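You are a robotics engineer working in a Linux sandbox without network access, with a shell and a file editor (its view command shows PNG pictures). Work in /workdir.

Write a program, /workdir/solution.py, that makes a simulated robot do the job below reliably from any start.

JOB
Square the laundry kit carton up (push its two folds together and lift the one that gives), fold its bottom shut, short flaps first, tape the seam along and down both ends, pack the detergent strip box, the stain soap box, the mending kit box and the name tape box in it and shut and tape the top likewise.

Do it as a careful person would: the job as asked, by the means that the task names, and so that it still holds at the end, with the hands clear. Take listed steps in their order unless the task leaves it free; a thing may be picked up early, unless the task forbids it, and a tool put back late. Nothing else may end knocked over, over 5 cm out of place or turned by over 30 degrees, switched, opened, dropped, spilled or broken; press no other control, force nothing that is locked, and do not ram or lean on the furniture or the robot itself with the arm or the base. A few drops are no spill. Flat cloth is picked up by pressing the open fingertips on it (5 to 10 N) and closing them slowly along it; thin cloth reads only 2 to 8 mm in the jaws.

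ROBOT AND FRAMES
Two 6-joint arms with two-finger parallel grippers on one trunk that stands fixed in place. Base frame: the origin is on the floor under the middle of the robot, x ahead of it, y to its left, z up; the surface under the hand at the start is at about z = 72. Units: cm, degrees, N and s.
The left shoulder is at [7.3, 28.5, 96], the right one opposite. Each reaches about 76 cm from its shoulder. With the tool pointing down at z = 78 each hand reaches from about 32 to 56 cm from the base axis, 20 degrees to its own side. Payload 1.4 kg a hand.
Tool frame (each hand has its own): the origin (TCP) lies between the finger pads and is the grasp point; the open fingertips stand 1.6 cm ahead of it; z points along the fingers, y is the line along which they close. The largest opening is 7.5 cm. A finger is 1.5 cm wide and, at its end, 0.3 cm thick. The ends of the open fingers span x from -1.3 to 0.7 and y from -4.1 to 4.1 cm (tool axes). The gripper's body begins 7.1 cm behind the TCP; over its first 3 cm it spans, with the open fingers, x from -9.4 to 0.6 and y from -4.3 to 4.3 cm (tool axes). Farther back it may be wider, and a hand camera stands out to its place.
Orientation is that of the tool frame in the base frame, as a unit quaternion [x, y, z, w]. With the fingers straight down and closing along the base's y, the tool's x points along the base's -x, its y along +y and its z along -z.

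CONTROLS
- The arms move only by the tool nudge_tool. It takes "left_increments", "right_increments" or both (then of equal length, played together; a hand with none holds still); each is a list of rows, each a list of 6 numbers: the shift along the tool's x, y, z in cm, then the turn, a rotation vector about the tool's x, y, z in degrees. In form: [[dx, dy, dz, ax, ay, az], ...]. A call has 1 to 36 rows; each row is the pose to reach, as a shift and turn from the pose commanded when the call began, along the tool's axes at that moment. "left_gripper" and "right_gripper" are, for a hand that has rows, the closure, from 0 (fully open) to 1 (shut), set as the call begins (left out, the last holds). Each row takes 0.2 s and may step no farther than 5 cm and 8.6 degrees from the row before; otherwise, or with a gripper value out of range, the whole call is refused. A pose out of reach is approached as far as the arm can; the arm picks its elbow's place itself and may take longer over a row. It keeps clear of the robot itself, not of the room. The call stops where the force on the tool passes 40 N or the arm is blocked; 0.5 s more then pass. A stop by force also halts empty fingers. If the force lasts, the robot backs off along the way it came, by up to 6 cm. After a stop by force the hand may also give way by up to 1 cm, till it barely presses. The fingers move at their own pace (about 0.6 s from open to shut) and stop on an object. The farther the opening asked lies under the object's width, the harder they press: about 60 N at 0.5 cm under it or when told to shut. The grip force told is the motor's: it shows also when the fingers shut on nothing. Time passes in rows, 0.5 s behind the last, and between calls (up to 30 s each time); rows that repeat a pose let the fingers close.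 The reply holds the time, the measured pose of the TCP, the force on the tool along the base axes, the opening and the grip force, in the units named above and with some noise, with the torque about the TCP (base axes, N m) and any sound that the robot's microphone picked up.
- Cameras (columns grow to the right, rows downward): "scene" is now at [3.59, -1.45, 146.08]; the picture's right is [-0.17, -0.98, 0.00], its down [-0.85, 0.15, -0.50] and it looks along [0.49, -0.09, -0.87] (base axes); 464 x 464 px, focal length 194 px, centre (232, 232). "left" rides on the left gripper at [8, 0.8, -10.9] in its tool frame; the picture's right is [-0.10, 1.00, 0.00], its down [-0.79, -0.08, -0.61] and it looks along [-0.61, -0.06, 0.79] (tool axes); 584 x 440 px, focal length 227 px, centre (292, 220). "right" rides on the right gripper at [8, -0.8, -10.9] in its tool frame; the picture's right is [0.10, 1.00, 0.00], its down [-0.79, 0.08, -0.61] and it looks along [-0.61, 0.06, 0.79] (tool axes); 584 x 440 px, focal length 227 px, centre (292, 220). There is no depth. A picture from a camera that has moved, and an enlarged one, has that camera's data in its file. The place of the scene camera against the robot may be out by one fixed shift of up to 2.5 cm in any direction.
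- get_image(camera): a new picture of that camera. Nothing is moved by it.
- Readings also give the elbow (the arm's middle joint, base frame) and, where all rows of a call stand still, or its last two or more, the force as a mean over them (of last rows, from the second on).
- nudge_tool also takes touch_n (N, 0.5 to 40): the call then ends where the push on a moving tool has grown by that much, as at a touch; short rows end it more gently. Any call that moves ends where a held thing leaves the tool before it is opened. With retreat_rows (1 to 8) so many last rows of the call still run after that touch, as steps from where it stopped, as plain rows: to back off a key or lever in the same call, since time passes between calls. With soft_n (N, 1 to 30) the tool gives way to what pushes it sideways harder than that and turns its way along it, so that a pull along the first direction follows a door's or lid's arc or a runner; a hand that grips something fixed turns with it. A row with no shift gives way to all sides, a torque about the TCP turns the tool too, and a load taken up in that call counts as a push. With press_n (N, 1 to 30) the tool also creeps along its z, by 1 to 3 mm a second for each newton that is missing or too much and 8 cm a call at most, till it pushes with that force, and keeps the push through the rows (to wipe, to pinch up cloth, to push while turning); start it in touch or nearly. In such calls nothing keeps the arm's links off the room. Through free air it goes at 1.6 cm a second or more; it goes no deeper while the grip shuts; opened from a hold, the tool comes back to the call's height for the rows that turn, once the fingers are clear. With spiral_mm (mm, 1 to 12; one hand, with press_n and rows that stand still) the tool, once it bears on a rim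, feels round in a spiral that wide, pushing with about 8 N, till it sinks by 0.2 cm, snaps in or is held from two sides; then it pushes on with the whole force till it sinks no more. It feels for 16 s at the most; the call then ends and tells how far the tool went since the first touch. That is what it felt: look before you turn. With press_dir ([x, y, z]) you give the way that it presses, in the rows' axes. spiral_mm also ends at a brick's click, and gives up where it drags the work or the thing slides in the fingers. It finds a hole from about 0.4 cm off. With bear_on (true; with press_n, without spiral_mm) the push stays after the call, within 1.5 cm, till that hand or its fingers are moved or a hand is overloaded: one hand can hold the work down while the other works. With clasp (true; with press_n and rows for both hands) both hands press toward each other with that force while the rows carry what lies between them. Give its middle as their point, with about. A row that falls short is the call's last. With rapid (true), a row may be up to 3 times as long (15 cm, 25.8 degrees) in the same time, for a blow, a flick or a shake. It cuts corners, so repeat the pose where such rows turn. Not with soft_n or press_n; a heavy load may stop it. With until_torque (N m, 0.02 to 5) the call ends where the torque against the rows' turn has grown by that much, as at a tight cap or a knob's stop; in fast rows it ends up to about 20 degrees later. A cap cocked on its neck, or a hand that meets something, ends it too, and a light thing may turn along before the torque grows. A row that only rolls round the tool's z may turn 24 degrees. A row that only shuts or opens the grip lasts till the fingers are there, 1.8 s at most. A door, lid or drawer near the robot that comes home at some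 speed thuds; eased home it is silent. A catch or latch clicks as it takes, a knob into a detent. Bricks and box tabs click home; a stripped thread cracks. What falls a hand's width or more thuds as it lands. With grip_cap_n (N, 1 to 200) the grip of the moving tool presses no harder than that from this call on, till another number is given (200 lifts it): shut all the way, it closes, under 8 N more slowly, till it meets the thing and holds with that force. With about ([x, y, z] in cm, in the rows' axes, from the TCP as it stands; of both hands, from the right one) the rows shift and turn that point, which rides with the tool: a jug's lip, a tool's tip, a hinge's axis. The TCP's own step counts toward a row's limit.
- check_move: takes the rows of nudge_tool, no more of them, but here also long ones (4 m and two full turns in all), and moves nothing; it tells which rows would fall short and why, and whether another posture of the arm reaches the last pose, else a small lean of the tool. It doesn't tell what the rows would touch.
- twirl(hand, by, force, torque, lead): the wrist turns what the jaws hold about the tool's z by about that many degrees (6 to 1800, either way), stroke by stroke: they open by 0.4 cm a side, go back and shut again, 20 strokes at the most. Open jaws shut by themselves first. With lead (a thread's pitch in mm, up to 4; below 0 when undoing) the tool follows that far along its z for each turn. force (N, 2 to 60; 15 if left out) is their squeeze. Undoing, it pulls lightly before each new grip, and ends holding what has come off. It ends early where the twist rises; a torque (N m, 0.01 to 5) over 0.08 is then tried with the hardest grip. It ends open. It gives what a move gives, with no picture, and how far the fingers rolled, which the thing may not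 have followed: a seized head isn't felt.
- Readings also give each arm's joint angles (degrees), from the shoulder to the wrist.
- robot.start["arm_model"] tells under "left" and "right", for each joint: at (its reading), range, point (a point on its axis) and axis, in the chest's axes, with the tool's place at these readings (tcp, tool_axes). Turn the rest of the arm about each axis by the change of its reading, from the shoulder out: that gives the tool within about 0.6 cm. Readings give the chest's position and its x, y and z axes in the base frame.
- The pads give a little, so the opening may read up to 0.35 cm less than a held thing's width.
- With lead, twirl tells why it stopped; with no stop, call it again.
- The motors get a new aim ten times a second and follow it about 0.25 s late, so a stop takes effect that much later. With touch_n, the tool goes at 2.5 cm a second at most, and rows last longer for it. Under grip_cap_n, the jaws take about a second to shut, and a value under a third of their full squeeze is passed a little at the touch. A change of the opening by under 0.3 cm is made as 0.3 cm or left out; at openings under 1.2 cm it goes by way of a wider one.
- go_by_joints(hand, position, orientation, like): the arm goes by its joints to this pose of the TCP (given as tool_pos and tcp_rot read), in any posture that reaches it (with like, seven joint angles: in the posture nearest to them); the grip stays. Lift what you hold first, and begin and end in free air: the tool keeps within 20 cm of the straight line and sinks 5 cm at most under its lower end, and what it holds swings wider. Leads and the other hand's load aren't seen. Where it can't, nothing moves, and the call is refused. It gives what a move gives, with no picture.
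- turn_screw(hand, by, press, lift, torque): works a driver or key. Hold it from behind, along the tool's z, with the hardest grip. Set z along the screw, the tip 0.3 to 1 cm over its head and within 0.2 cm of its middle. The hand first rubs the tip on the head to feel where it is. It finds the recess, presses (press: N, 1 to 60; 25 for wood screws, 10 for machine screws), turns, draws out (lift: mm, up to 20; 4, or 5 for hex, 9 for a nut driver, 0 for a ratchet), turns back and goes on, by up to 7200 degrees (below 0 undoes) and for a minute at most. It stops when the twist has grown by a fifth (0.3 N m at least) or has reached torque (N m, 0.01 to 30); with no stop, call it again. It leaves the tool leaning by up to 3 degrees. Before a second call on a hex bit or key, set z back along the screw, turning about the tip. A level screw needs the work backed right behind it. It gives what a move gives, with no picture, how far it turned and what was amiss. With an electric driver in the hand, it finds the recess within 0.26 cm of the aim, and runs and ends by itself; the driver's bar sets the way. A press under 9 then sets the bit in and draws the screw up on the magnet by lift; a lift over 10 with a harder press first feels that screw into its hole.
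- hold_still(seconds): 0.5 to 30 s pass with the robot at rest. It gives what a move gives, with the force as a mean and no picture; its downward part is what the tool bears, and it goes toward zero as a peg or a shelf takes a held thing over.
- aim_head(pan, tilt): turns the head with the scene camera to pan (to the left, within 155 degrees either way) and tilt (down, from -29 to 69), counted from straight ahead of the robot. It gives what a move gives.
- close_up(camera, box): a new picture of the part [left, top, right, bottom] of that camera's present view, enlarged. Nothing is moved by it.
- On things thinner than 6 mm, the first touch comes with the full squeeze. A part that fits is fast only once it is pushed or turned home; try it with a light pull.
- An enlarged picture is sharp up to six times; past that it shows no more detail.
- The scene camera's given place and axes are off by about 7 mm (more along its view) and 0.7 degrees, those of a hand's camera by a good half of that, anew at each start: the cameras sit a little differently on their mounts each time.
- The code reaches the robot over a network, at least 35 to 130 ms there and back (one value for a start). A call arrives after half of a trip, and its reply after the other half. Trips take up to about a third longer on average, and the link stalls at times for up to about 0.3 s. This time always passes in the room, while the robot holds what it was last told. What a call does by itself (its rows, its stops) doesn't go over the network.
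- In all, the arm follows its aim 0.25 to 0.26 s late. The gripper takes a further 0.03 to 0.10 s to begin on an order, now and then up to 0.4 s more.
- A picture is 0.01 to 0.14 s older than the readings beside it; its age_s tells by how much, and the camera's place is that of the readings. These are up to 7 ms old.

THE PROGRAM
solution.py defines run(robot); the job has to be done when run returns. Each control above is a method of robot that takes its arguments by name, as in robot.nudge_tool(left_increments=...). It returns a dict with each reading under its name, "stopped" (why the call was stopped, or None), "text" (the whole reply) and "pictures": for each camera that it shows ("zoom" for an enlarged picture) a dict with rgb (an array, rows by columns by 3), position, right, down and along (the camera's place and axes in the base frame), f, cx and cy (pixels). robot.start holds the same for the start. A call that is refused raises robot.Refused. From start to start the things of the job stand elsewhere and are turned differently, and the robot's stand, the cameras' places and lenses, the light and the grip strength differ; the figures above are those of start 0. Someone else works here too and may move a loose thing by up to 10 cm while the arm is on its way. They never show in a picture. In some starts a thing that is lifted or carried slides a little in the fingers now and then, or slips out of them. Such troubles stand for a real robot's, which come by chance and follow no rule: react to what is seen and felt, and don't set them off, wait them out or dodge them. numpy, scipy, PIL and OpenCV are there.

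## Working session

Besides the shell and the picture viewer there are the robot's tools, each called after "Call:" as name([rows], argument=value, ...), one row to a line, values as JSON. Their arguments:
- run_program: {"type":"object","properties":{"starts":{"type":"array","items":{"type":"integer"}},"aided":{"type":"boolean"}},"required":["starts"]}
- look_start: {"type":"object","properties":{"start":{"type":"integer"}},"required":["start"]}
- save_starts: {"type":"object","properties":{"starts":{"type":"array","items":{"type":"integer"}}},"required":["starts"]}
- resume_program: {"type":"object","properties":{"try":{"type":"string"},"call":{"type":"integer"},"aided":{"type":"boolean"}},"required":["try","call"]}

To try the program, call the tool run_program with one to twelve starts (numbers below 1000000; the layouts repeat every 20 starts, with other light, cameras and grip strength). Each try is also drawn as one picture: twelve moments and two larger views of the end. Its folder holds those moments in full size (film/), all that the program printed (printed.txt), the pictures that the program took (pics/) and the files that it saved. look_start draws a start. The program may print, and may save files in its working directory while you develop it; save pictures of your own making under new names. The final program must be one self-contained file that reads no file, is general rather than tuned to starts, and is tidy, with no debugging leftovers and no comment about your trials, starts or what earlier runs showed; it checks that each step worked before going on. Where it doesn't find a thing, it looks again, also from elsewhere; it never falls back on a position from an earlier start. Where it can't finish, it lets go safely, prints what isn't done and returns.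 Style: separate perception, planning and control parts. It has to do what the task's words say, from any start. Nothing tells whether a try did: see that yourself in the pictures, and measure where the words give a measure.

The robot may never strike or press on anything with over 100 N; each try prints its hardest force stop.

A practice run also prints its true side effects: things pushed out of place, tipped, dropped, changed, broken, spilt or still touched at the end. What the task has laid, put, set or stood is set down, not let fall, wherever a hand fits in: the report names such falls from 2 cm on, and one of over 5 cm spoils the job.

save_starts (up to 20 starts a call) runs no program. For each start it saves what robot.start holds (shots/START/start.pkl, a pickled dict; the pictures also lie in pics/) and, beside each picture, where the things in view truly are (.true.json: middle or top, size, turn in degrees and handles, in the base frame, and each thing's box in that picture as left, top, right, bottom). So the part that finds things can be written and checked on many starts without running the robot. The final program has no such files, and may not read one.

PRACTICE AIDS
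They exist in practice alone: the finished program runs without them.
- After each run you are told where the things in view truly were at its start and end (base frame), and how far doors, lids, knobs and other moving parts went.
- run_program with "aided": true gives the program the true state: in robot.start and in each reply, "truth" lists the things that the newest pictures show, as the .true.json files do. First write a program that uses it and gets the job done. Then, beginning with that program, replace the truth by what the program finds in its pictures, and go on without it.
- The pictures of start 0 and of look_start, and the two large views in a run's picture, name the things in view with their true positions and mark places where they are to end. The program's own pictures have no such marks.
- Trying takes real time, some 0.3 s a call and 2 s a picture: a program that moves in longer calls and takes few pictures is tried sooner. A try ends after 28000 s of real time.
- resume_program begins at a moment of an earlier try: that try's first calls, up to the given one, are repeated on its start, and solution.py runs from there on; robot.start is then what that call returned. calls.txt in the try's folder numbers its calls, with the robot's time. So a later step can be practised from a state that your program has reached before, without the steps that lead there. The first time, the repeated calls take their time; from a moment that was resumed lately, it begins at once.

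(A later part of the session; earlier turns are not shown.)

```bash
cd /workdir && cat lib/g_square.py lib/h_turn.py
```

```text
# ======================================================================================
# Skills
# ======================================================================================

LYING_X = 40.0
WORK_PLACE = np.array([36.5, -9.0])


class Squaring(Cell):
    """Opening the flat carton into a square tube."""
    FACE = np.array([-0.3, 0.95, -0.6])  # where the finger's side bears on a wall
    ARC = (20, 17), (29, 13), (41, 10), (55, 7), (70, 5), (85, 3)  # the walls' angle and the push that it takes

    def square_up(self):
        for attempt in range(7):
            if self.carton['spread'] < 60 and not self.raise_fold(min(28 + 3 * attempt, 36)):
                self.find_tube(self.carton, 10, 15)
                continue
            self.overfold(min(10 + 7 * attempt, 30))
            if self.carton['spread'] > 86 - attempt:
                return
        raise Failed('the carton is not squared up')

    def floor_wall(self):
        """A frame under the wall that the tube lies on, x along the tube and y to the left."""
        return self.carton.foot @ pose(rot(Z, -90), [7.5 * cos(self.carton['spread']), 0, 0])

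    def find_tube(self, expected, span, turn):
        self.carton = expected
        floor = self.floor_wall()[:3, 3]
        views = self.watch(expected)
        tubes = [self.tube_on(floor, expected['yaw'], spread) for spread in (2, 20, 40, 60, 76, 90, 104)]
        tubes = [search(tube, views, (span, 4), turn, 1.6)[0] for tube in tubes]
        best = max(tubes, key=lambda tube: quality(tube, views, 0.8))
        best = scan(fitted(best, views, 2, 4)[0], 'spread', best['spread'] + np.arange(-8, 9, 2), views)
        self.carton, rating = fitted(best.changed(spread=max(best['spread'], 2)), views, 1, 2, spread=4)
        if rating < 0.5:
            self.find_carton(best, spread=10)

    @staticmethod
    def tube_on(floor, yaw, spread):
        x, y, _ = floor - rot(Z, yaw) @ X * 7.5 * cos(spread)
        return Carton(x, y, yaw, 'lying', spread=spread)

    def raise_fold(self, push):
        """Push the folds together and lift the right one till the walls stand; False if it did not give.

        The flat carton gives best to a finger that overhangs the fold. A fingertip on the board has only just hold of the flat fold, so it lifts that once, then again with a deeper hold."""
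        B, yaw, spread = self.floor_wall(), self.carton['yaw'], self.carton['spread']
        inward, standing, flat = B[:3, 1], self.tube_on(B[:3, 3], yaw, 90), spread < 10
        ahead, aside, _ = apply(inv(B), self.board.foot[:3, 3])
        outward, drift = np.clip((LYING_X - B[0, 3]) / B[0, 0], 0, max(0.0, ahead + 7)), np.clip(WORK_PLACE[1] + 2 - B[1, 3], min(aside + 1.5, 0.0), 0.0)
        first, floors = (2.0, 0.5) if flat else (spread, 2.2), [0.0, 0.0]

        def left(turn, lean, angle=0.0, out=0.0, up=0.0, force=0.0, down=0.0):
            T = B @ tip_at(rot(X, -np.interp(angle, (35, 85), (13, 33))) @ tool_down(turn, lean), [0, 11.3 + out, floors[0] + up])
            return self.left.kin.straining(T, -force * inward - down * Z)

        def right(turn, lean, angle, depth, out=0.0, up=0.0, force=0.0):
            R = rot(X, np.interp(depth, (0.5, 1.3), (0.08 * angle - 2, 13 - 0.05 * angle))) @ tool_down(turn, lean + 0.1 * angle)
            fold = np.array([0, -11, 2 * PLY]) + rot(X, -angle) @ [0, -15.1, -2 * PLY]
            T = B @ tip_at(R, fold - Y * (bulge(R, Y, depth) + out) + Z * (floors[1] + up - depth))
            return self.right.kin.straining(T, force * inward)

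        def swing(*steps, **options):
            """Both hands through steps (angle, depth, force) of the fold's arc; True if they were stopped."""
            return self.move([left(*l, angle, 0, 0.003 * angle, max(force, 2), 2) for angle, _, force in steps],
                             [right(*r, angle, depth, 0, 0, force) for angle, depth, force in steps], **options)

        def give_up():
            self.move(*([shifted(arm.pose, up * Z + 1.5 * arm.way * inward) for up in (0.5, 7)] for arm in self.arms.values()), speed=8)
            return False

        l = self.plan('left', variants((0, 12), (10, 0, 20, 30)), lambda *c: [left(*c, 85), left(*c, 85, 1, 5)],
                      but=self.loose(), touch=[Block(*standing.bounds())], least=-1.5)
        r = self.plan('right', variants((0, -12, -25), (15, 8, 0, -6)), lambda *c: [right(*c, 2, 0.5, 1.3), right(*c, 2, 0.5), right(*c, 90, 2)],
                      but=[self.carton], least=-1.5)
        finger = np.vstack([placed(left(*l, angle, 1.7), hand_balls(0)) for angle in (0, 85)])
        if any(Block(*packet.bounds()).distance(finger) < 0.3 for packet in self.packets.values()):
            self.go('left', left(*l, 0, -0.5, 7), 0.0)
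            self.move(left=[left(*l, 0, out, up) for out, up in ((-0.5, 1.7), (1.7, 1.4), (4.7, 1.2), (1, 3))], speed=5)
        self.go_both(left(*l, first[0], 1, 5), right(*r, *first, 1.3, 5), 0.0)
        self.confirm(self.carton)
        self.servo(left(*l, first[0], 1, 2), right(*r, *first, 1.3, 2 * flat), tries=2, speed=8)
        for i, arm in enumerate((self.left, self.right)[:1 + flat]):
            self.move(**{arm.side: shifted(arm.aim, -4 * Z)}, speed=2, touch_n=8)
            floors[i] = max(arm.tip[2] - BOARD_Z, -0.8)
        if max(floors) > 1.0:
            return give_up()
        self.move(left(*l, first[0], 1, 0, 0, 2), right(*r, *first, 1.1), speed=3, hold=1)
        swing((*first, 3), speed=3, hold=1)
        if flat:
            for angle, force, down, slide in ((3, 10, 2, 0), (3, 10, 2, outward), (3, push, 4, 0), (12, push, 4, 0)):
                B = B @ pose(p=slide * X)
                self.carton = self.tube_on(B[:3, 3], yaw, 2)
                stopped = self.move(left(*l, 0, 0, 0, force, down), right(*r, angle, 0.5, 0, 0, force), speed=4 if angle < 5 else 2, hold=1)
                if stopped or min(self.left.force @ inward, -self.right.force @ inward) < 0.5 * force:
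                    return give_up()
            apart_flat = np.linalg.norm(self.left.tip - self.right.tip)
            if swing(*[(angle, 0.4, force) for angle, force in self.ARC[:3]], speed=5, hold=1):
                return give_up()
            if np.linalg.norm(self.left.tip - self.right.tip) > apart_flat:
                swing((20, 0.4, 14), (3, 0.4, 8), (2, 0.4, 0), speed=5)
                return give_up()
            if swing(*[(angle, 0.4, force) for angle, force in self.ARC[3:]], speed=5, hold=10):
                return give_up()
            self.move(left(*l, 85, 0, 0, 2, 2), [right(*r, *step) for step in ((60, 0.4, 1), (40, 0.4, 1.5), (22, 0.4, 2), (14, 2.0, 1.5))], speed=8, hold=6)
            swing((14, 2.0, 3), (14, 2.0, 16), speed=4, hold=1)
        if swing(*[(angle, 1.3, force) for angle, force in self.ARC if angle > first[0]], speed=5) or np.linalg.norm(self.right.force) > 16:
            return give_up()
        self.move([left(*l, 85, out, 0.7, 3) for out in (0, drift)], [shifted(self.right.aim, out * inward) for out in (0, drift)], speed=4)
        self.carton = self.tube_on(apply(B, [0, drift, 0]), yaw, 85)
        self.left.busy = True
        return True

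    def overfold(self, seconds, angle=146):
        """Lean the walls past the square, so that they spring back to it."""
        B = self.floor_wall()

        def right(yaw, lean, tilt, a, radius=14.3):
            R = rot(X, -tilt) @ tool_down(yaw, lean)
            return B @ tip_at(R, [0, -10.8 - radius * cos(a), radius * sin(a)], self.FACE)

        r = self.plan('right', variants((0, 15, -15), (28, 20, 36, 12), (25, 18, 10)),
                      lambda *c: [right(*c, a) for a in (70, 102, angle)], but=self.loose(), least=-1.5)
        if self.left.busy:
            self.left.busy = False
            self.move(right=right(*r, 102, 14.6), speed=4, spin=20)
            self.move(left=[shifted(self.left.aim, apply(B, v) - B[:3, 3]) for v in ([0, 3, 3], [0, 18, 13])], speed=10)
        else:
            self.go('right', right(*r, 62, 19), 0.0)
            self.confirm(self.carton)
            self.move(right=[right(*r, 72, 14.8), right(*r, 102, 14.6)], speed=6)
        self.make_way('left', self.right.kin.balls(self.right.kin.solve(np.array([right(*r, a) for a in (110, angle)]))), 4)
        self.move(right=[right(*r, a) for a in (112, 125)], speed=5)
        self.move(right=[right(*r, a) for a in (138, angle + 8)], speed=2.5, touch_n=10)
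        self.wait(seconds)
        self.move(right=[right(*r, a, 14.5) for a in (125, 110, 95, 85)] + [right(*r[:2], 10, 70, 17)], speed=6)
        self.move(right=shifted(self.right.aim, 5 * Z - 4 * B[:3, 1]))
        self.find_tube(self.tube_on(B[:3, 3], self.carton['yaw'], 90), 8, 10)


class Pinch:
    """One of two fingertips that carry the carton between them.

    `stages` lists the carton's motion so far and the hand's turn (a rotation vector), which it follows in part.
    The wall rises `height` above the fingertip, and the hand comes and goes `clear` cm out from it."""

    def __init__(self, arm, point, normal, stages, height, clear):
        self.arm, self.point, self.normal, self.stages, self.height, self.clear = arm, point, normal, stages, height, clear
        self.toward = heading(-stages[len(stages) // 2][0][:3, :3] @ normal)
        self.azimuth = heading(point - [*arm.kin.base, 0])

    def pose(self, yaw, lean, veer, share, stage=0, out=0.0, up=0.0, force=0.0):
        motion, turn = self.stages[stage]
        normal = motion[:3, :3] @ self.normal
        R = spun(share * turn * Z) @ spun(turn * (1, 1, 0)) @ leant(self.azimuth + yaw, lean, self.toward + veer)
        T = tip_at(R, apply(motion, self.point) + normal * (bulge(R, -normal, self.height) + out) + up * Z)
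        return self.arm.kin.straining(T, -force * normal) if force else T

    def task(self, leans, veers, shares):
        options, last = [], len(self.stages) - 1
        for cost, choice in variants((0, 30, -30, 60, -60, 90, -90), leans, veers, shares):
            off = [apply(self.pose(*choice, k), TIP) - apply(self.stages[k][0], self.point) for k in (0, last)]
            options.append((0.5 * cost + 2.5 * max(0.0, np.linalg.norm(off, axis=1).max() - 0.9), choice))
        return options, lambda *c: [self.pose(*c, 0, self.clear, 5), *(self.pose(*c, k, 0, 0, 7) for k in range(0, last + 1, 2)),
                                    self.pose(*c, last, self.clear, 5)]


HANGING = 35.0  # the tube's tilt when it hangs from a hinge of its roof


class Turning(Squaring):
    """Moving the carton about, standing it up and turning it over."""

    def clearance(self, carton):
        """How far a carton would be from the other things, the platform and from overhanging the board."""
        T, half = carton.bounds()
        grid = np.array(list(itertools.product(np.linspace(-1, 1, 7), np.linspace(-1, 1, 7), (-0.95, -0.3, 0.4, 1))))
        balls = np.column_stack([apply(T, grid * half), np.zeros(len(grid))])
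        over = np.abs(apply(inv(self.board.foot), balls[:, :3])[:, 0]).max() - 16.5
        return min(4.0 - over, *(obstacle.distance(balls) for obstacle in [PLATFORM, *self.obstacles([self.carton])]))

    def work_place(self):
        """Where the carton is worked on: within reach of both arms, with room to spin it."""
        def merit(place):
            spinning = min(self.clearance(Carton(*place, yaw, 'stilts')) for yaw in range(0, 180, 30))
            return min(spinning, 3.0) - 0.12 * np.linalg.norm((place - WORK_PLACE) * (2, 1))

        return max((apply(self.board.foot, [x, y, 0])[:2] for x in np.linspace(-3, 3, 5) for y in np.linspace(-10, 10, 9)), key=merit)

    def leftward(self, point):
        """The direction in which two hands best face each other across a point."""
        return unit(unit([*(self.left.kin.base - point[:2]), 0]) - unit([*(self.right.kin.base - point[:2]), 0]))

    def plan_carry(self, points, stages, height, *options):
        """The room left, and both hands' pinches with their choices, for taking two opposite points through stages."""
        normal = unit(points[0] - points[1])
        way = 1 if (stages[len(stages) // 2][0][:3, :3] @ normal) @ self.leftward(points.mean(0)) > 0 else -1
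        flare = max(0.0, *(-self.carton[name] for name in Carton.UPPER))
        pinches = [Pinch(arm, point, sign * normal, stages, height, 3 + 0.7 * FLAP * sin(flare))
                   for arm, point, sign in zip(self.arms.values(), points[::way], (way, -way))]
        left, *choices = self.rank_both(*(pinch.task(*options) for pinch in pinches), but=[self.carton])
        return left, pinches, choices

    def carry(self, pinches, choices, squeeze):
        """Close two fingertips on the carton, take it through their stages and let go."""
        def poses(*where):
            return [pinch.pose(*choice, *where) for pinch, choice in zip(pinches, choices)]

        last, clear = len(pinches[0].stages) - 1, pinches[0].clear
        self.go_both(*poses(0, clear, 5), 0.0)
        self.confirm(self.carton)
        self.move(*poses(0, clear - 0.5), speed=10)
        self.servo(*poses(0, 0.8), tries=1, speed=6)
        asked = squeeze
        for attempt in range(4):
            self.move(*poses(0, 0, 0, asked), speed=4, hold=3)
            felt = np.mean([pinch.arm.force @ pinch.normal for pinch in pinches])
            print('  pinch', round(asked, 1), round(felt, 1), round(np.linalg.norm(self.left.tip - self.right.tip), 1))
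            if felt > 0.8 * squeeze or attempt == 3 or self.carton.limp:
                break
            asked += min(squeeze - felt + 1, 0.55 * squeeze)
        ways = zip(*(poses(k, 0, 0, asked) for k in range(1, last + 1)))
        if self.move(*map(list, ways), speed=6, spin=22, hold=2):
            away = unit(self.left.tip - self.right.tip)
            self.move(*([shifted(arm.pose, 3 * arm.way * away + up * Z) for up in (0, 5)] for arm in self.arms.values()), speed=8)
        else:
            self.move(*poses(last, clear - 1.5), speed=4)
            self.move(*poses(last, clear, 5), speed=12)

    def plan_shift(self, start, goal):
        """The best plan for carrying the standing carton from start to goal."""
        turn, plans = goal['yaw'] - start['yaw'], []
        stages = [(level(*(start.foot[:2, 3] * (1 - s) + goal.foot[:2, 3] * s), start['yaw'] + turn * s, BOARD_Z + up) @ inv(start.foot),
                   Z * turn * (s - 0.5)) for s, up in zip((0, 0.02, 0.25, 0.5, 0.75, 0.98, 1), (0, 0.7, 0.7, 0.7, 0.7, 0.7, 0))]
        rise = start.bounds()[1][2] * 2 - start.rim
        skew = start.limp * (np.clip(0.6 - 0.025 * turn, 0, 1.5) - 7.5 * cos(start['spread']))  # this diagonal keeps the walls square
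        for axis in (0, 1):
            normal = start.foot[:3, axis]
            if abs(stages[3][0][:3, :3] @ normal @ self.leftward(goal.foot[:3, 3])) > 0.45:
                points = start.foot[:3, 3] + (start.rim - 3) * Z + np.outer((1, -1), normal * HALF[axis] + skew * start.foot[:3, 1 - axis])
                plans.append(self.plan_carry(points, stages, 3 + rise, (38, 28, 50), (0, 30, -30), (0.6, 0.9, 0.3)))
        return max(plans, key=lambda plan: plan[0], default=(-99, None, None))

    def shift_to(self, x, y, yaw, within=(2.5, 9.0)):
        """Carry the standing carton to a place, stage by stage; True if it had to be moved.

        `yaw` less the present one is the whole turn."""
        for tries in range(7):
            start = self.carton
            turn = yaw - start['yaw']
            if math.dist((x, y), (start['x'], start['y'])) < within[0] and abs(turn) < within[1]:
                return tries > 0
            whole = 1 / math.ceil(max(abs(turn), 1) / 100)
            for share in (whole, 0.7 * whole, 0.45 * whole):
                step = start.changed(x=x, y=y, yaw=start['yaw'] + share * turn, spread=90)
                left, pinches, choices = self.plan_shift(start, step)
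                if left > 0:
                    break
            else:
                raise Failed('the hands cannot shift the carton')
            self.carry(pinches, choices, 5.0 if self.packets else 9.0)
            self.find_carton(step, 5, 20)
        raise Upset('the carton does not get to its place')

    def plan_tipping(self, toward, place, turn, pinch, reach, height, roll=56.0):
        """A plan for tipping the carton toward a heading so that it ends at a place, turned a little.

        It tips about the foot edge `reach` ahead of its middle; `pinch` is how far ahead of that middle and how high
        the short walls are held, and `height` how high its middle stands."""
        start = level(self.carton['x'], self.carton['y'], toward, BOARD_Z)
        edge, middle, stages = np.array([reach, 0, 0]), np.array([0, 0, height]), []
        down = level(*place, toward + turn, BOARD_Z) @ pose(p=[-height, 0, 0])
        landing = apply(down, rot(Y, roll) @ (middle - edge))
        for angle, s, up in ((0, 0, 0), (0.15 * roll, 0.1, 0.6), (0.4 * roll, 0.3, 1), (0.7 * roll, 0.6, 1), (roll, 1, 1),
                             (roll, 1, -0.2), (0.7 * roll + 27, 1, -0.3), (0.35 * roll + 58, 1, -0.3), (90, 1, -0.1)):
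            R = rot(Z, toward + turn * s) @ rot(Y, angle)
            foot = down[:3, 3] if s == 1 else apply(start, middle) * (1 - s) + landing * s - R @ (middle - edge)
            motion = pose(R, [*foot[:2], BOARD_Z + up]) @ pose(p=-edge) @ inv(start)
            stages.append((motion, R[:, 1] * (min(angle, roll) - roll / 2) + Z * turn * (s - 0.5)))
        points = apply(start, [[pinch[0], side * HALF[0], pinch[1]] for side in (1, -1)])
        return self.plan_carry(points, stages, 12, (55, 45, 65, 35), (0, 20, -20, 40, -40), (0.6,))

    def turn_over(self, place):
        """Tip the carton from its stilts onto a long wall, and on to its shut end."""
        lower, upper = dict.fromkeys(Carton.LOWER, 90), dict.fromkeys(Carton.UPPER, 90)
        for _ in range(4):
            if self.carton.stance == 'upright':
                return
            if self.carton.stance == 'stilts':
                self.shift_to(*place, self.carton['yaw'] + wrapped(heading(self.leftward(place)) - self.carton['yaw'], 180), (5, 15))
                ways, tipping = (self.carton['yaw'] - 90, self.carton['yaw'] + 90), ((-5, 14), HALF[1], WALL + FLAP)
            else:
                ways, tipping = (self.carton['yaw'] - 90,), ((-3.3, 8), WALL + PLY, HALF[1])
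            turn = np.clip(wrapped(heading(self.leftward(place)) - self.carton['yaw'], 180), -20, 20)
            plans = {toward: self.plan_tipping(toward, place, turn, *tipping) for toward in ways}
            toward = max(plans, key=lambda toward: plans[toward][0])
            print('  tip', {round(k): round(v[0], 1) for k, v in plans.items()})
            if plans[toward][0] < -0.5:
                raise Failed('the hands cannot tip the carton')
            self.carry(*plans[toward][1:], 9.0)
            yaw = toward + turn + 90
            stances = [Carton(*place, yaw, 'lying', **upper), Carton(*place, yaw, 'upright', **lower), Carton(*place, yaw, 'stilts', **upper)]
            self.find_carton(stances.pop(self.carton.stance == 'lying'), 9, 20, stances)
        if self.carton.stance != 'upright':
            raise Upset('the carton has not turned over')

    def raising(self, place, toward):
        """The poses of the lying tube's middle as it is lifted by its near end, swung round and pivoted upright."""
        lying, reach = self.carton, WALL + FLAP

        def tilted(edge, yaw, tilt, up=0.0):
            return level(*edge, yaw, BOARD_Z + up) @ pose(rot(Y, tilt)) @ pose(p=[-reach, 0, HALF[1]])

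        yaw, edge = lying['yaw'] - 90, place - HALF[1] * rot(Z, toward)[:2, 0]
        start = tilted(lying.foot[:2, 3] + reach * rot(Z, yaw)[:2, 0], yaw, 0)
        hanging, stages = tilted(edge, toward, HANGING, 1.5), [start]
        for s, tilt, up in ((0, 16, 0), (0, HANGING, 1.5), (0.33, HANGING, 1.5), (0.67, HANGING, 1.5)):
            T = tilted((0, 0), yaw + wrapped(toward - yaw) * s, tilt, up)
            T[:2, 3] = start[:2, 3] * (1 - s) + hanging[:2, 3] * s
            stages.append(T)
        return stages + [hanging] + [tilted(edge, toward, tilt) for tilt in np.linspace(HANGING, 90, 7)]

    def stand_up(self, place):
        """Take the lying tube by the roof's near flap, let it hang, and pivot it upright on its far end."""
        lying, plans = self.carton, []
        stages = {toward: self.raising(place, toward) for toward in (-80, -72, -90, 70, 80)}
        hull = np.array(list(itertools.product(np.linspace(-1, 1, 9), np.linspace(-1, 1, 5), (-1, 1)))) * [WALL + FLAP, *HALF]
        hulls = {toward: np.column_stack([np.vstack([apply(T, hull) for T in way]), np.zeros(len(way) * len(hull))])
                 for toward, way in stages.items()}
        free = {toward: min(obstacle.distance(balls) for obstacle in [PLATFORM, *self.obstacles([lying])]) for toward, balls in hulls.items()}

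        def way(along, veer, roll, bend, toward):
            z, y = rot(Z, veer) @ X, Z * roll
            grip = pose(np.column_stack([np.cross(y, z), y, z]), [-WALL - FLAP + 2.4, along, HALF[1] - PLY])
            start, bends = stages[toward][0], [bend, bend - 6] + [24] * 5 + [22, 20, 17, 14, 11, 8]
            bent = start @ shifted(turned(grip, Y, bend, grip[:3, 3]), 0.8 * Z)
            held = [T @ turned(grip, Y, angle, [-WALL, 0, HALF[1]]) for T, angle in zip(stages[toward], bends)]
            return [shifted(bent, -3.2 * start[:3, 0] + 3.5 * Z), shifted(bent, -2.3 * start[:3, 0]), bent, *held, shifted(held[-1], 4 * Z)]

        for side, arm in self.arms.items():
            options = variants(np.array([3, 0, 5.5, -3]) * arm.way, np.array([35, 50, 20, 62, 0]) * -arm.way, (1, -1), (30, 37, 44), stages)
            options = [(0.5 * cost + 0.03 * choice[3] + max(0.0, 2 - free[choice[4]]), choice) for cost, choice in options]
            plans.append((*self.ranked(side, options, way, 5.0, but=[lying])[0][:3], side))
        _, left, choice, side = max(plans, key=lambda plan: plan[0])
        print('  stand', side, round(left, 1), np.array(choice), round(free[choice[4]], 1))
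        if left < -0.5:
            raise Failed('no hand can stand the carton up')
        arm, poses = self.arms[side], way(*choice)
        self.make_way(self.other(side).side, np.vstack([*arm.kin.balls(arm.kin.solve(np.array(poses)), OPEN), hulls[choice[4]][::3]]))
        self.go(side, poses[0], 5.0)
        self.confirm(lying)
        self.reach(**{side: poses[1:3]}, speed=8)
        self.move(**{side: poses[3]}, speed=3, grip={side: 0.0}, hold=2)
        self.move(**{side: poses[4:9]}, speed=8, spin=25, hold=3)
        self.move(**{side: shifted(poses[9], -2.5 * Z)}, speed=1.5, touch_n=4)
        low = np.clip(arm.aim[2, 3] - poses[9][2, 3], -2.5, 1.0) - 0.15
        self.move(**{side: [shifted(T, low * Z * k) for T, k in zip(poses[10:-1], (1, 1, 0.9, 0.7, 0.4, 0))]}, speed=5)
        self.move(**{side: shifted(arm.aim, -2 * Z)}, speed=2, touch_n=4)
        self.move(**{side: arm.aim}, grip={side: 4.0}, hold=3)
        self.move(**{side: shifted(arm.aim, 7 * Z)}, speed=10)
        self.find_carton(Carton(*place, choice[4] - 90, 'stilts'), 9, 20, [lying, lying.changed(x=place[0], y=place[1], yaw=choice[4] + 90)])
        if self.carton.stance == 'lying':
            raise Upset('the carton has fallen back')
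```

```bash
cd /workdir && cat lib/i_flaps.py
```

```text
class Folding(Turning):
    """Folding the upper flaps of the standing carton shut, each hand from its own side of the seam."""
    # A fingertip's ways: how far out from the middle and how high over the rim, the tool's lean and the push in N.
    FLARE = ((8.3, 10.0, 36), (8.6, 5.8, 36), (12.0, 5.6, 35), (14.2, 4.8, 33), (15.5, 3.7, 31), (12.5, 6.0, 34), (12.0, 11.0, 36))
    SPLAY = ((7.3, 5.7, 42), (9.0, 5.2, 42), (10.2, 4.6, 42), (6.5, 6.0, 42), (6.5, 11.0, 42))
    SHORT = ((11.2, 5.7, 35), (9.7, 5.2, 33), (8.2, 4.3, 31), (7.0, 2.9, 28), (6.3, 1.2, 26),
             (6.6, -2.0, 22, -1), (7.3, -3.4, 18, -2), (8.3, -4.1, 15, -3), (9.0, -4.5, 13, -4), (9.5, -4.7, 12, -5))
    LONG = ((13.2, 11.0, 34), (12.5, 6.3, 28), (8.8, 6.0, 26), (7.4, 5.5, 28), (6.0, 4.9, 32), (4.6, 4.2, 38), (3.4, 2.8, 44), (2.9, 0.6, 46))

    def seam(self, carton=None):
        """A frame in the middle of the carton's rim, x along the seam and away from the robot."""
        carton = carton or self.carton
        return level(carton['x'], carton['y'], wrapped(carton['yaw'] + 20, 180) - 20, BOARD_Z + carton.rim)

    def plan_flaps(self, options, steps, at, touch=(), sides=('left', 'right')):
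        """For each hand, what gives its poses for some steps; `at(arm, *choice, *step)` is a hand's pose."""
        arms = [self.arms[side] for side in sides]
        tasks = [(options, lambda *c, arm=arm: [at(arm, *c, *step[:3]) for step in steps]) for arm in arms]
        if len(arms) == 2:
            choices = self.plan_both(*tasks, but=[self.carton], touch=touch)
        else:
            choices = [self.plan(*sides, *tasks[0], -2.0, but=[self.carton], avoid=[Cluster(self.other(*sides).balls())])]
        return [lambda *steps, arm=arm, c=c: [at(arm, *c, *step) for step in steps] for arm, c in zip(arms, choices)]

    def plan_shorts(self, steps):
        S, (T, half) = self.seam(), self.carton.changed(**{'long+': -12, 'long-': -12}).parts()
        squaring = np.clip(0.17 * (90 - self.carton['spread']), -2.5, 2.5)

        def at(arm, yaw, tilt, out, height, lean, push=0.0, down=0.0):
            R, (out, height) = rot(Y, tilt * arm.way) @ tool_down(-arm.way * yaw, lean), (np.resize(v, 2)[int(arm.way < 0)] for v in (out, height))
            tip = [-arm.way * out, arm.way * np.interp(height, (-3.5, 1, 4.5, 5.7), (2.8, 0, squaring, squaring - 0.8)), height - 0.4]
            return arm.kin.straining(S @ tip_at(R, tip), push * arm.way * S[:3, 0] - down * Z)

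        return self.plan_flaps(variants((85, 72, 98, 60), (0, 7, -7, 14)), steps, at, [Block(T[i], half[i]) for i in (5, 7)])

    def over_long(self, arm, yaw, along, out, height, lean, push=0.0, down=0.0):
        S = self.seam()
        T = S @ tip_at(tool_down(-arm.way * yaw, lean), [along, arm.way * out, height])
        return arm.kin.straining(T, -push * arm.way * S[:3, 1] - down * Z)

    def plan_longs(self, middle):
        return self.plan_flaps(variants((80, 65, 95, 50), middle * np.array([1, 0.5, 0])), self.LONG, self.over_long)

    def plan_splay(self, steps):
        """Pulling the long walls apart along a diagonal takes the shear out of a limp tube."""
        spread = self.carton['spread']
        skew = self.carton.limp * (np.clip(0.9 + 0.33 * (spread - 90), 0.2, 3.4) + 7.5 * cos(spread))
        return self.plan_flaps(variants((80, 65, 95, 50)), steps, lambda arm, yaw, *step: self.over_long(arm, yaw, -arm.way * skew, *step))

    def approach(self, left, right, steps):
        """Bring both fingertips over the carton and down to where they begin their push."""
        self.go_both(*left(steps[0]), *right(steps[0]), 0.0)
        self.confirm(self.carton)
        self.move(*left(steps[1]), *right(steps[1]), speed=8)

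    def flare(self, plan, steps, seconds):
        """Bend two opposite flaps outward."""
        left, right = plan(steps)
        self.approach(left, right, steps)
        self.march(left(*steps[2:5]), right(*steps[2:5]))
        self.wait(seconds)
        self.move(left(*steps[5:]), right(*steps[5:]), speed=8)

    def flare_longs(self):
        """Take the long flaps out of the short ones' way."""
        leaning = np.clip(max(self.carton['long+'], self.carton['long-']), 0, 40)
        out, height = min(4.4, HALF[1] - FLAP * sin(leaning) - 1.2), FLAP * cos(leaning) - 1.7
        self.flare(self.plan_splay, ((out, 10.5, 42), (out, height, 42)) + self.SPLAY, 3)
        self.carton = self.carton.changed(**{'long+': -12, 'long-': -12})

    def open_wide(self):
        """Flare all four flaps, to let a hand in between them."""
        self.flare_longs()
        self.flare(self.plan_shorts, self.FLARE, 5)
        self.find_flaps(-28, -12)

    def give_way(self):
        """Take both fingertips off flaps that do not fold."""
        away = unit((self.left.tip - self.right.tip) * (1, 1, 0))
        self.move(*([shifted(arm.pose, arm.way * out * away + up * Z) for out, up in ((0.5, 0), (3, 1.5), (3, 9))] for arm in self.arms.values()), speed=8)
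        return False

    def ends(self):
        """The short flaps by the hand that folds them."""
        return dict(zip(self.arms, ('short-', 'short+')[::1 if self.seam()[:3, 0] @ self.carton.foot[:3, 0] > 0 else -1]))

    def fold_shorts(self, packed):
        """Fold the short flaps far past the level, so that they stay there; False if they jam.

        In the packed carton the far one goes only as far as the goods."""
        flared = np.radians([max(0.0, -self.carton[name]) for name in self.ends().values()])
        out = 13.5 + FLAP * np.sin(flared)
        start = (out + 0.4, 10.0, 36), (out, FLAP * np.cos(flared) - 1.85, 36)
        left, right = self.plan_shorts(start + self.SHORT)
        self.approach(left, right, start)
        self.servo(*left(start[1]), *right(start[1]), tries=1)
        if not self.march(left(*self.SHORT[:5]), right(*self.SHORT[:5])):
            return self.give_way()
        if packed:
            self.move(right=right(*self.SHORT[5:7]), speed=2, touch_n=4)
        if not self.move(left(*self.SHORT[5:]), None if packed else right(*self.SHORT[5:]), speed=3, hold=2, touch_n=24):
            self.wait(20)
        leaving = (7.4, -3.0, 19), (7.0, 0, 25), (7.0, 4, 30), (7.0, 11, 40)
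        ways = [way(leaving[int(arm.tip[2] - self.seam()[2, 3] > -2.7)], *leaving[1:]) for arm, way in ((self.left, left), (self.right, right))]
        self.move(*ways, speed=7)
        return True

    def fold_over(self, side, ways):
        """Fold the long flaps in turn, one hand pressing its short flap and the carton down till a long flap lies over it."""
        arm, first = self.arms[side], self.other(side)
        S, (T, half) = self.seam(), self.carton.parts()
        folding = first.kin.balls(first.kin.solve(np.array(ways[first.side](*self.LONG))))

        def over(yaw, lean, out, height):
            return S @ tip_at(tool_down(-arm.way * yaw, lean), [-arm.way * out, 3.0 * arm.way, height])

        hold = self.plan(side, variants((85, 72, 98, 60), (32, 26, 38), (7.3, 6.3)), lambda *c: [over(*c, height) for height in (11, -1)], -2.0,
                         but=[self.carton], touch=[Block(T[i], half[i]) for i in (5, 7)], avoid=[Cluster(folding.reshape(-1, 4))])
        self.go_both(**{side: over(*hold, 11), first.side: ways[first.side](self.LONG[0])[0]}, opening=0.0)
        self.confirm(self.carton)
        self.move(**{side: over(*hold, 3)}, speed=8)
        self.servo(**{side: over(*hold, -0.5)}, tries=1, speed=4)
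        self.move(**{side: shifted(arm.aim, -3.2 * Z)}, speed=2, touch_n=5)
        self.move(**{side: arm.kin.straining(arm.aim, -9 * Z)}, speed=2)
        self.move(**{first.side: ways[first.side](self.LONG[1])}, speed=8)
        folded = self.march(**{first.side: ways[first.side](*self.LONG[2:7])})
        if folded:
            self.move(**{first.side: ways[first.side](self.LONG[7], (2.9, 0.5, 46, 0, 6))}, speed=3)
        self.move(**{side: [over(*hold, 4), over(*hold, 11)] + ways[side](*self.LONG[:2]) * folded}, speed=8)
        return folded and self.march(**{side: ways[side](*self.LONG[2:7])})

    def fold_longs(self, holder):
        """Fold the long flaps and press their creases; False if they are held up by the short ones."""
        left, right = self.plan_longs(-2.0 * self.arms[holder].way if holder else 0.0)
        if holder:
            folded = self.fold_over(holder, dict(left=left, right=right))
        else:
            self.approach(left, right, self.LONG)
            folded = self.march(left(*self.LONG[2:7]), right(*self.LONG[2:7]))
        if not folded:
            return self.give_way()
        self.move(left(self.LONG[7]), right(self.LONG[7]), speed=4)
        self.move(left((2.9, 0.4, 46, 0, 10)), right((2.9, 0.4, 46, 0, 10)), speed=2)
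        self.wait(20)
        leaving = (3.3, 2.6, 44), (5, 6, 44), (9, 12, 40)
        self.move(left(*leaving), right(*leaving), speed=8)
        return True

    def find_flaps(self, short, long, span=4.0, turn=10.0):
        """Find the carton, whose upper flaps are expected at about these angles, and the angles that they have."""
        expected = self.carton.changed(spread=90, **dict(zip(Carton.UPPER, (short, long) * 2)))
        views = self.watch(expected)
        carton = search(expected, views, span, turn, 1.0)[0]
        for _ in range(2):
            for part, name in ((5, 'long+'), (7, 'long-')):
                carton = scan(carton, name, np.arange(-45, 92, 5), views, part, self.board)
            for part, name in ((4, 'short+'), (6, 'short-')) if min(carton['long+'], carton['long-']) < 35 else ():
                carton, shut = scan(carton, name, np.arange(105, -75, -5), views, part, self.board), carton.changed(**{name: 90})
                if carton[name] > 80 or (short > 80 and quality(shut, views, 0.35, parts=[part]) > 0.8):
                    carton = shut
            free = [name for name in Carton.UPPER if name[0] == 'l' or carton[name] < 70] + ['spread'] * int(carton.stance == 'stilts' and long < 20)
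            carton, rating = fitted(carton, views, 1.5, 5, self.loose([self.carton]), **dict.fromkeys(free, 6))
        self.carton = carton
        if rating < 0.5:
            self.find_carton(carton, **dict.fromkeys(free, 6))

    def fold_shut(self, packed):
        """Fold the short flaps and then the long ones."""
        place = self.work_place()
        if packed:
            self.find_flaps(-28, -15)
        for attempt in range(5):
            off = wrapped(self.carton['yaw'] + 19, 180)
            if self.shift_to(*place, self.carton['yaw'] - off + np.clip(off, -8, 6), (5 + 2 * packed, 12)) and (packed or attempt):
                self.find_flaps(self.carton['short+'], self.carton['long+'])
            for again in range(3):
                if self.carton['spread'] > 94 or max(self.carton['long+'], self.carton['long-']) > -4 or (attempt and not again):
                    self.flare_longs()
                    self.find_flaps(self.carton['short+'], -18)
            self.find_flaps(90 if self.fold_shorts(packed) else 0, -12)
            raised = [side for side, name in self.ends().items() if self.carton[name] <= 80] or ['right'] * packed
            if len(raised) < 2 and min(self.carton['short+'], self.carton['short-']) > 50:
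                self.find_flaps(90, 52 if self.fold_longs(*raised or [None]) else 0)
                if min(self.carton['long+'], self.carton['long-']) > 35:
                    return
        raise Failed('the flaps do not fold shut')
```

```bash
cd /workdir && cat lib/k_pack.py; cat dry.py
```

```text
class Packing(Taping):
    """Putting the packets into the carton: two rows and two layers, toward its far end."""
    FLOOR, SQUEEZE = 0.76, 14.0
    SLOTS = {'detergent strip box': (3.9, 0.0), 'stain soap box': (-4.0, 0.0),  # aside of the seam, and over the floor
             'mending kit box': (3.0, 2.8), 'name tape box': (-3.0, 3.0)}

    @staticmethod
    def hand_on(packet, off, lean, tilt=0.0):
        """The hand's pose in a packet's frame, its fingertips `off` ahead of the middle."""
        return tip_at(tool_down(0, lean, tilt), [off, 0, max(0.65, 2 * packet.half[2] - 1.9) + 0.7 * packet.half[1] * sin(abs(tilt))])

    @staticmethod
    def gape(packet):
        return min(OPEN, 2 * packet.half[1] + 2.2)

    def picks(self, side, packet, leans, tilts, stiff=0.1):
        """The ranked ways (flip, off, lean, tilt) for a hand to take a packet; `stiff` is the cost of a degree of tilt."""
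        def way(flip, *hold):
            T = packet.changed(yaw=packet['yaw'] + flip).foot @ self.hand_on(packet, *hold)
            return [T, shifted(T, 4 * Z)]

        options = [(abs(off) * 0.2 + abs(tilt) * stiff, (flip, off, lean, tilt))
                   for flip, off, lean, tilt in itertools.product((0, 180), (0, 1.3, -1.3, -2.6), leans, tilts)]
        return self.ranked(side, options, way, self.gape(packet), but=[packet])

    def stowing(self, carton, packet, off, lean, tilt, along):
        """The hand's poses from over the carton down to the packet's place in it."""
        aside, layer = self.SLOTS[packet.name]
        S, floor = shifted(self.seam(carton), -carton.rim * Z), self.FLOOR + layer
        way = []
        for share, height, pitch in ((0.3, 19.3, 10), (0.3, 14.5, 3), (0.5, 10.5, 0), (1, floor + 3.8, 0), (1, floor, 0)):
            R = rot(X, math.copysign(tilt, aside)) @ rot(Y, -pitch)
            lift = packet.half[1] * sin(tilt) + packet.half[0] * sin(pitch)
            way.append(S @ pose(R, [along, aside * share, height + lift]) @ self.hand_on(packet, off, lean))
        return way

    def stows(self, side, carton, packet):
        """The ranked ways (off, lean, tilt, along) for a hand to put a packet in."""
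        T, half = carton.parts()
        options = [(0.25 * abs(along - 2.3) + 0.03 * tilt, (off, lean, tilt, along)) for off, lean, tilt, along in
                   itertools.product((0, 1.3, -1.3, -2.6), (0, 6, 12, 18, 24), (8, 13, 18), np.arange(1.4, 4.0, 0.8))]
        return self.ranked(side, options, lambda *c: self.stowing(carton, packet, *c), 2 * packet.half[1] + 0.3, but=[self.carton, packet],
                           touch=[Block(T[i], half[i]) for i in range(8)])

    def plan_packing(self, side, packet):
        """The merit, the room left, and a pick and a stow that go together."""
        best = {}
        for stow in self.stows(side, self.carton, packet)[::-1]:
            best[stow[2][:2]] = stow
        pairs = [(min(pick[1] + 1, stow[1]) + 0.3 * (pick[0] + stow[0]) - 0.08 * abs(pick[2][2] - lean), min(pick[1], stow[1]), pick[2], stow[2])
                 for pick in self.picks(side, packet, range(-6, 34, 6), (0, 7, -7))
                 for (off, lean), stow in best.items() if off == pick[2][1] and abs(pick[2][2] - lean) <= 12]
        return max(pairs, key=lambda pair: pair[0])

    def packing_spot(self):
        """The hand that packs, and the carton where that hand reaches into it best."""
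        middle, plans = self.work_place(), []
        flared = self.carton.changed(**dict(zip(Carton.UPPER, (-28, -15) * 2)))
        side = 'left'
        for x, y, yaw in itertools.product((-1, 1.5), (3, 0, 6), (-28, -34, -22)):
            spot = flared.changed(x=middle[0] + x, y=middle[1] + y, yaw=yaw)
            rooms = [self.stows(side, spot, Packet(0, 0, 0, name))[0][1] for name in list(Packet.KINDS)[:2]]
            plans.append((min(*rooms, 2.0) + min(self.clearance(spot), 3.0) - 0.001 * len(plans), side, spot))
        return max(plans, key=lambda plan: plan[0])[1:]

    def find_packet(self, name):
        """Find a packet near where it was last known, whichever side of it is up; None if it is not there."""
        last, views = self.packets[name], []
        others = self.loose([last])
        for attempt in range(4):
            side = min(self.arms, key=lambda side: np.linalg.norm(self.arms[side].kin.base - last.foot[:2, 3]) + 8 * (side == 'right'))
            points = apply(last.foot, CORNERS * (last.half + np.array([1, 1, 0]) * (5 + 4 * attempt)))
            taken = [view.posture for view in views if view.camera == side]
            fresh = self.look_from(side, points, unlike=taken, near=22 + 4 * attempt, far=36 + 5 * attempt), self.overview(points, 6 + 5 * attempt)
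            views, fits = views[-2:] + [view for view in fresh if view is not None], []
            for up in (2, 1, 0):
                fits.append(fitted(Packet(last['x'], last['y'], last['yaw'], name, up), views, 12 + 7 * attempt, 90, others))
                if fits[0][1] > 0.62:
                    break
            found, rating = max(fits, key=lambda fit: fit[1])
            if rating > 0.55 - 0.05 * attempt:
                self.packets[name] = found
                return found
        return None

    def lies_inside(self, side, name):
        """Whether a hand's camera, held over the carton, sees a packet's colour through its opening."""
        S = self.seam()
        options = variants((15, 25, 5, 35), (2, 0, 4), (11, 9.5, 13))

        def over(lean, along, up):
            return [S @ tip_at(tool_down(0, lean), [along, 0, up])]

        self.go(side, *over(*self.plan(side, options, over, -1.5, opening=OPEN, but=[self.carton])), OPEN, hold=2)
        view = self.view(side)
        opening = view.project(apply(S, [[x, y, 0] for x in np.arange(-10, 10, 0.3) for y in np.arange(-6.6, 6.7, 0.3)]))
        print('  inside', *[f'{100 * view.look_up(view.colour((c,)) * view.clear, opening).mean():.1f}' for _, c in Packet.KINDS.values()])
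        return view.look_up(view.colour(Packet.KINDS[name][1:]) * view.clear, opening).mean() > 0.012

    def topple(self, packet):
        """Push a packet that stands on edge over onto its face."""
        height, others = 2 * packet.half[2], self.obstacles([packet])

        def way(toward, yaw, lean):
            R, ahead = tool_down(yaw, lean), packet.foot[:3, 1] * toward
            start = packet.foot[:3, 3] + (height - 1.0) * Z - ahead * (packet.half[1] + bulge(R, ahead, 1.0))
            return [tip_at(R, start + ahead * along + up * Z) for along, up in ((-1.5, 5), (-1.5, 0), (0.7 * height, 0), (0.7 * height, 5))]

        def crowded(toward):
            landing = np.array([[*apply(packet.foot, [0, toward * (packet.half[1] + height / 2), 1]), height / 2]])
            return max(0.0, 1 - min(other.distance(landing) for other in others))

        options = [(cost + crowded(choice[0]), choice) for cost, choice in variants((1, -1), (0, 30, -30, 60, -60), (15, 0, 30, 45))]
        side, (_, left, choice, _) = max(((side, self.ranked(side, options, way, but=[packet])[0]) for side in self.arms), key=lambda plan: plan[1][0])
        if left < -1.0:
            raise Failed(f'the {packet.name} is out of reach')
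        self.go(side, way(*choice)[0], 0.0)
        self.move(**{side: way(*choice)[1:]}, speed=4)

    def take(self, side, packet, flip, *hold):
        """Grip a packet gently and lift it."""
        arm, packet = self.arms[side], packet.changed(yaw=packet['yaw'] + flip)
        T, self.packets[packet.name] = packet.foot @ self.hand_on(packet, *hold), packet
        self.go(side, shifted(T, 5.5 * Z), self.gape(packet))
        self.confirm(packet)
        self.servo(**{side: shifted(T, 3.2 * Z)}, tries=1, speed=8)
        self.move(**{side: shifted(arm.aim, -3.2 * Z)}, speed=2.5, touch_n=7)
        if arm.tip[2] - apply(T, TIP)[2] < 0.9:
            self.move(**{side: arm.aim}, grip={side: 0.0}, grip_cap_n=self.SQUEEZE, hold=7)
        if abs(arm.width - 2 * packet.half[1]) > 0.7:
            self.release(side, OPEN, shifted(T, 7 * Z))
            raise Upset(f'the {packet.name} was not gripped')
        centres = np.linspace(-1, 1, 3)[:, None] * (packet.half[0] - packet.half[1], 0, 0) + packet.half * Z
        arm.held, arm.hold = self.packets.pop(packet.name), inv(packet.foot) @ T
        arm.load = placed(inv(arm.hold), np.column_stack([centres, np.full(3, packet.half[1] + 0.5)]))
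        self.move(**{side: shifted(arm.aim, 5 * Z)}, speed=8)

    def set_down(self, side, packet):
        T = packet.foot @ self.arms[side].hold
        self.go(side, shifted(T, 4 * Z), speed=18)
        self.move(**{side: shifted(T, -1.5 * Z)}, speed=2.5, touch_n=5)
        self.packets[packet.name] = packet
        self.release(side, self.gape(packet), shifted(self.arms[side].aim, 6 * Z))

    def stow(self, side, packet, choice, short_of):
        """Lower the held packet to its place, or at most `short_of` cm short of it, and let go."""
        arm, way = self.arms[side], self.stowing(self.carton, packet, *choice)
        self.go(side, way[0], speed=18)
        self.confirm(self.carton)
        self.servo(**{side: way[1]}, tries=1, speed=6)
        lag = arm.aim[:3, 3] - arm.pose[:3, 3]
        self.move(**{side: [shifted(T, lag) for T in way[2:-1] + [shifted(way[-1], -0.8 * Z)]]}, speed=2.5, touch_n=6)
        depth = arm.pose[2, 3] - way[-1][2, 3]
        print('  stow', np.array(choice), 'depth', round(depth, 1))
        rising = [T for T in way[::-1] if T[2, 3] > arm.pose[2, 3] + 1] or [way[0]]
        if depth > short_of:
            self.move(**{side: rising}, speed=8)
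            raise Upset(f'something in the carton is in the way of the {packet.name}')
        self.packets[packet.name] = packet.changed(x=self.carton['x'], y=self.carton['y'])
        self.release(side, min(OPEN, arm.width + 1.0), rising)

    def relay(self, packet, packer):
        """Move a packet to where the packing hand takes it better."""
        plans = [(side, self.picks(side, packet, range(-12, 48, 6), (0, 8, -8, 16, -16, 22, -22), 0.05)[0]) for side in self.arms]
        side, (_, left, pick, _) = max(plans, key=lambda plan: plan[1][0] + 1.5 * (plan[0] == packer))
        if left < -1.5:
            raise Failed(f'the {packet.name} is out of reach')
        spots = [packet.changed(x=x, y=y, yaw=yaw) for yaw in range(-90, 91, 30) for x, y, _ in
                 apply(self.board.foot, [[x, y, 0] for x in range(-10, 11, 4) for y in range(-38, 39, 4)])]
        things = self.obstacles([packet])
        spots = [(0.01 * math.dist(spot.foot[:2, 3], packet.foot[:2, 3]), (spot,)) for spot in spots
                 if min(thing.distance(np.column_stack([spot.corners(), np.zeros(8)])) for thing in things) > 3]
        merits = {}
        for hand, T in ((side, self.hand_on(packet, *pick[1:])), (packer, self.hand_on(packet, 0, 12))):
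            for merit, _, (spot,), _ in self.ranked(hand, spots, lambda spot: [spot.foot @ T, shifted(spot.foot @ T, 5 * Z)], OPEN, but=[packet]):
                merits[spot] = min(merits.get(spot, 99), merit)
        self.take(side, packet, *pick)
        self.set_down(side, max(merits, key=merits.get))

    def pack(self, name, side, spot):
        """Find a packet, bring it nearer if need be, and put it in the carton."""
        self.shift_to(spot['x'], spot['y'], self.carton['yaw'] + wrapped(spot['yaw'] - self.carton['yaw'], 180), (3.5, 10))
        for attempt in range(6):
            near = math.dist(self.packets[name].foot[:2, 3], self.carton.foot[:2, 3]) < 18
            inside = near and self.lies_inside(side, name)
            packet = None if inside else self.find_packet(name)
            if packet is None:
                if not (inside or self.lies_inside(side, name)):
                    raise Failed(f'the {name} is not found')
                del self.packets[name]
                return
            if packet.up != 2:
                self.topple(packet)
                continue
            _, left, pick, stow = self.plan_packing(side, packet)
            print('  pack', name[:5], round(left, 1), pick)
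            if left < -0.3 and attempt < 2:
                self.relay(packet, side)
            else:
                self.take(side, packet, *pick)
                self.stow(side, packet, stow, min(1.9 + 0.9 * self.upsets, 3.7))
        raise Failed(f'the {name} is not packed')
exec(open('/workdir/off.py').read())
for f in sorted(glob.glob('/workdir/lib/[g-m]_*.py')): exec(open(f).read())
def layout(s,cls):
    class R: start=pickle.load(open(f'/workdir/shots/{s}/start.pkl','rb'))
    T={}
    for k in (s,s+20):
      for f in glob.glob(f'/workdir/shots/{k}/pics/*.true.json'):
        j=json.load(open(f)); j=j if isinstance(j,list) else j.get('things',j)
        for t in j: T[t['name']]=t
    g=cls(R); b=T['black work board']; g.board=Board(*b['centre'][:2],b['yaw']+90); g.margin=0
    g.gun=Gun(*apply(g.board.foot,[4.05,-32.05,0])[:2],g.board['yaw'])
    g.packets={n:Packet(*T[n]['centre'][:2],T[n]['yaw'],n) for n in Packet.KINDS if n in T}
    x,y,_=apply(g.board.foot,[-1,1,0]); g.carton=Carton(x,y,g.board['yaw']+90,'lying')
    return g
def state(run,n):
    src=open('/workdir/lib/dbg.py').read(); exec(src[src.index('def flat(o)'):src.index('def mark(')],globals())
    d=glob.glob(f'/workdir/runs/{run}*')[0]
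    class R: start=pickle.load(open(f"/workdir/shots/{int(d.split('start')[1])%40}/start.pkl",'rb'))
    g=Job(R); S=pickle.load(open(d+'/state.pkl','rb')); n=max(k for k in S if k<=n)
    g.__dict__.update(unflat(pickle.loads(S[n]))); g.left,g.right=g.arms['left'],g.arms['right']; g.upsets=0; return g
```

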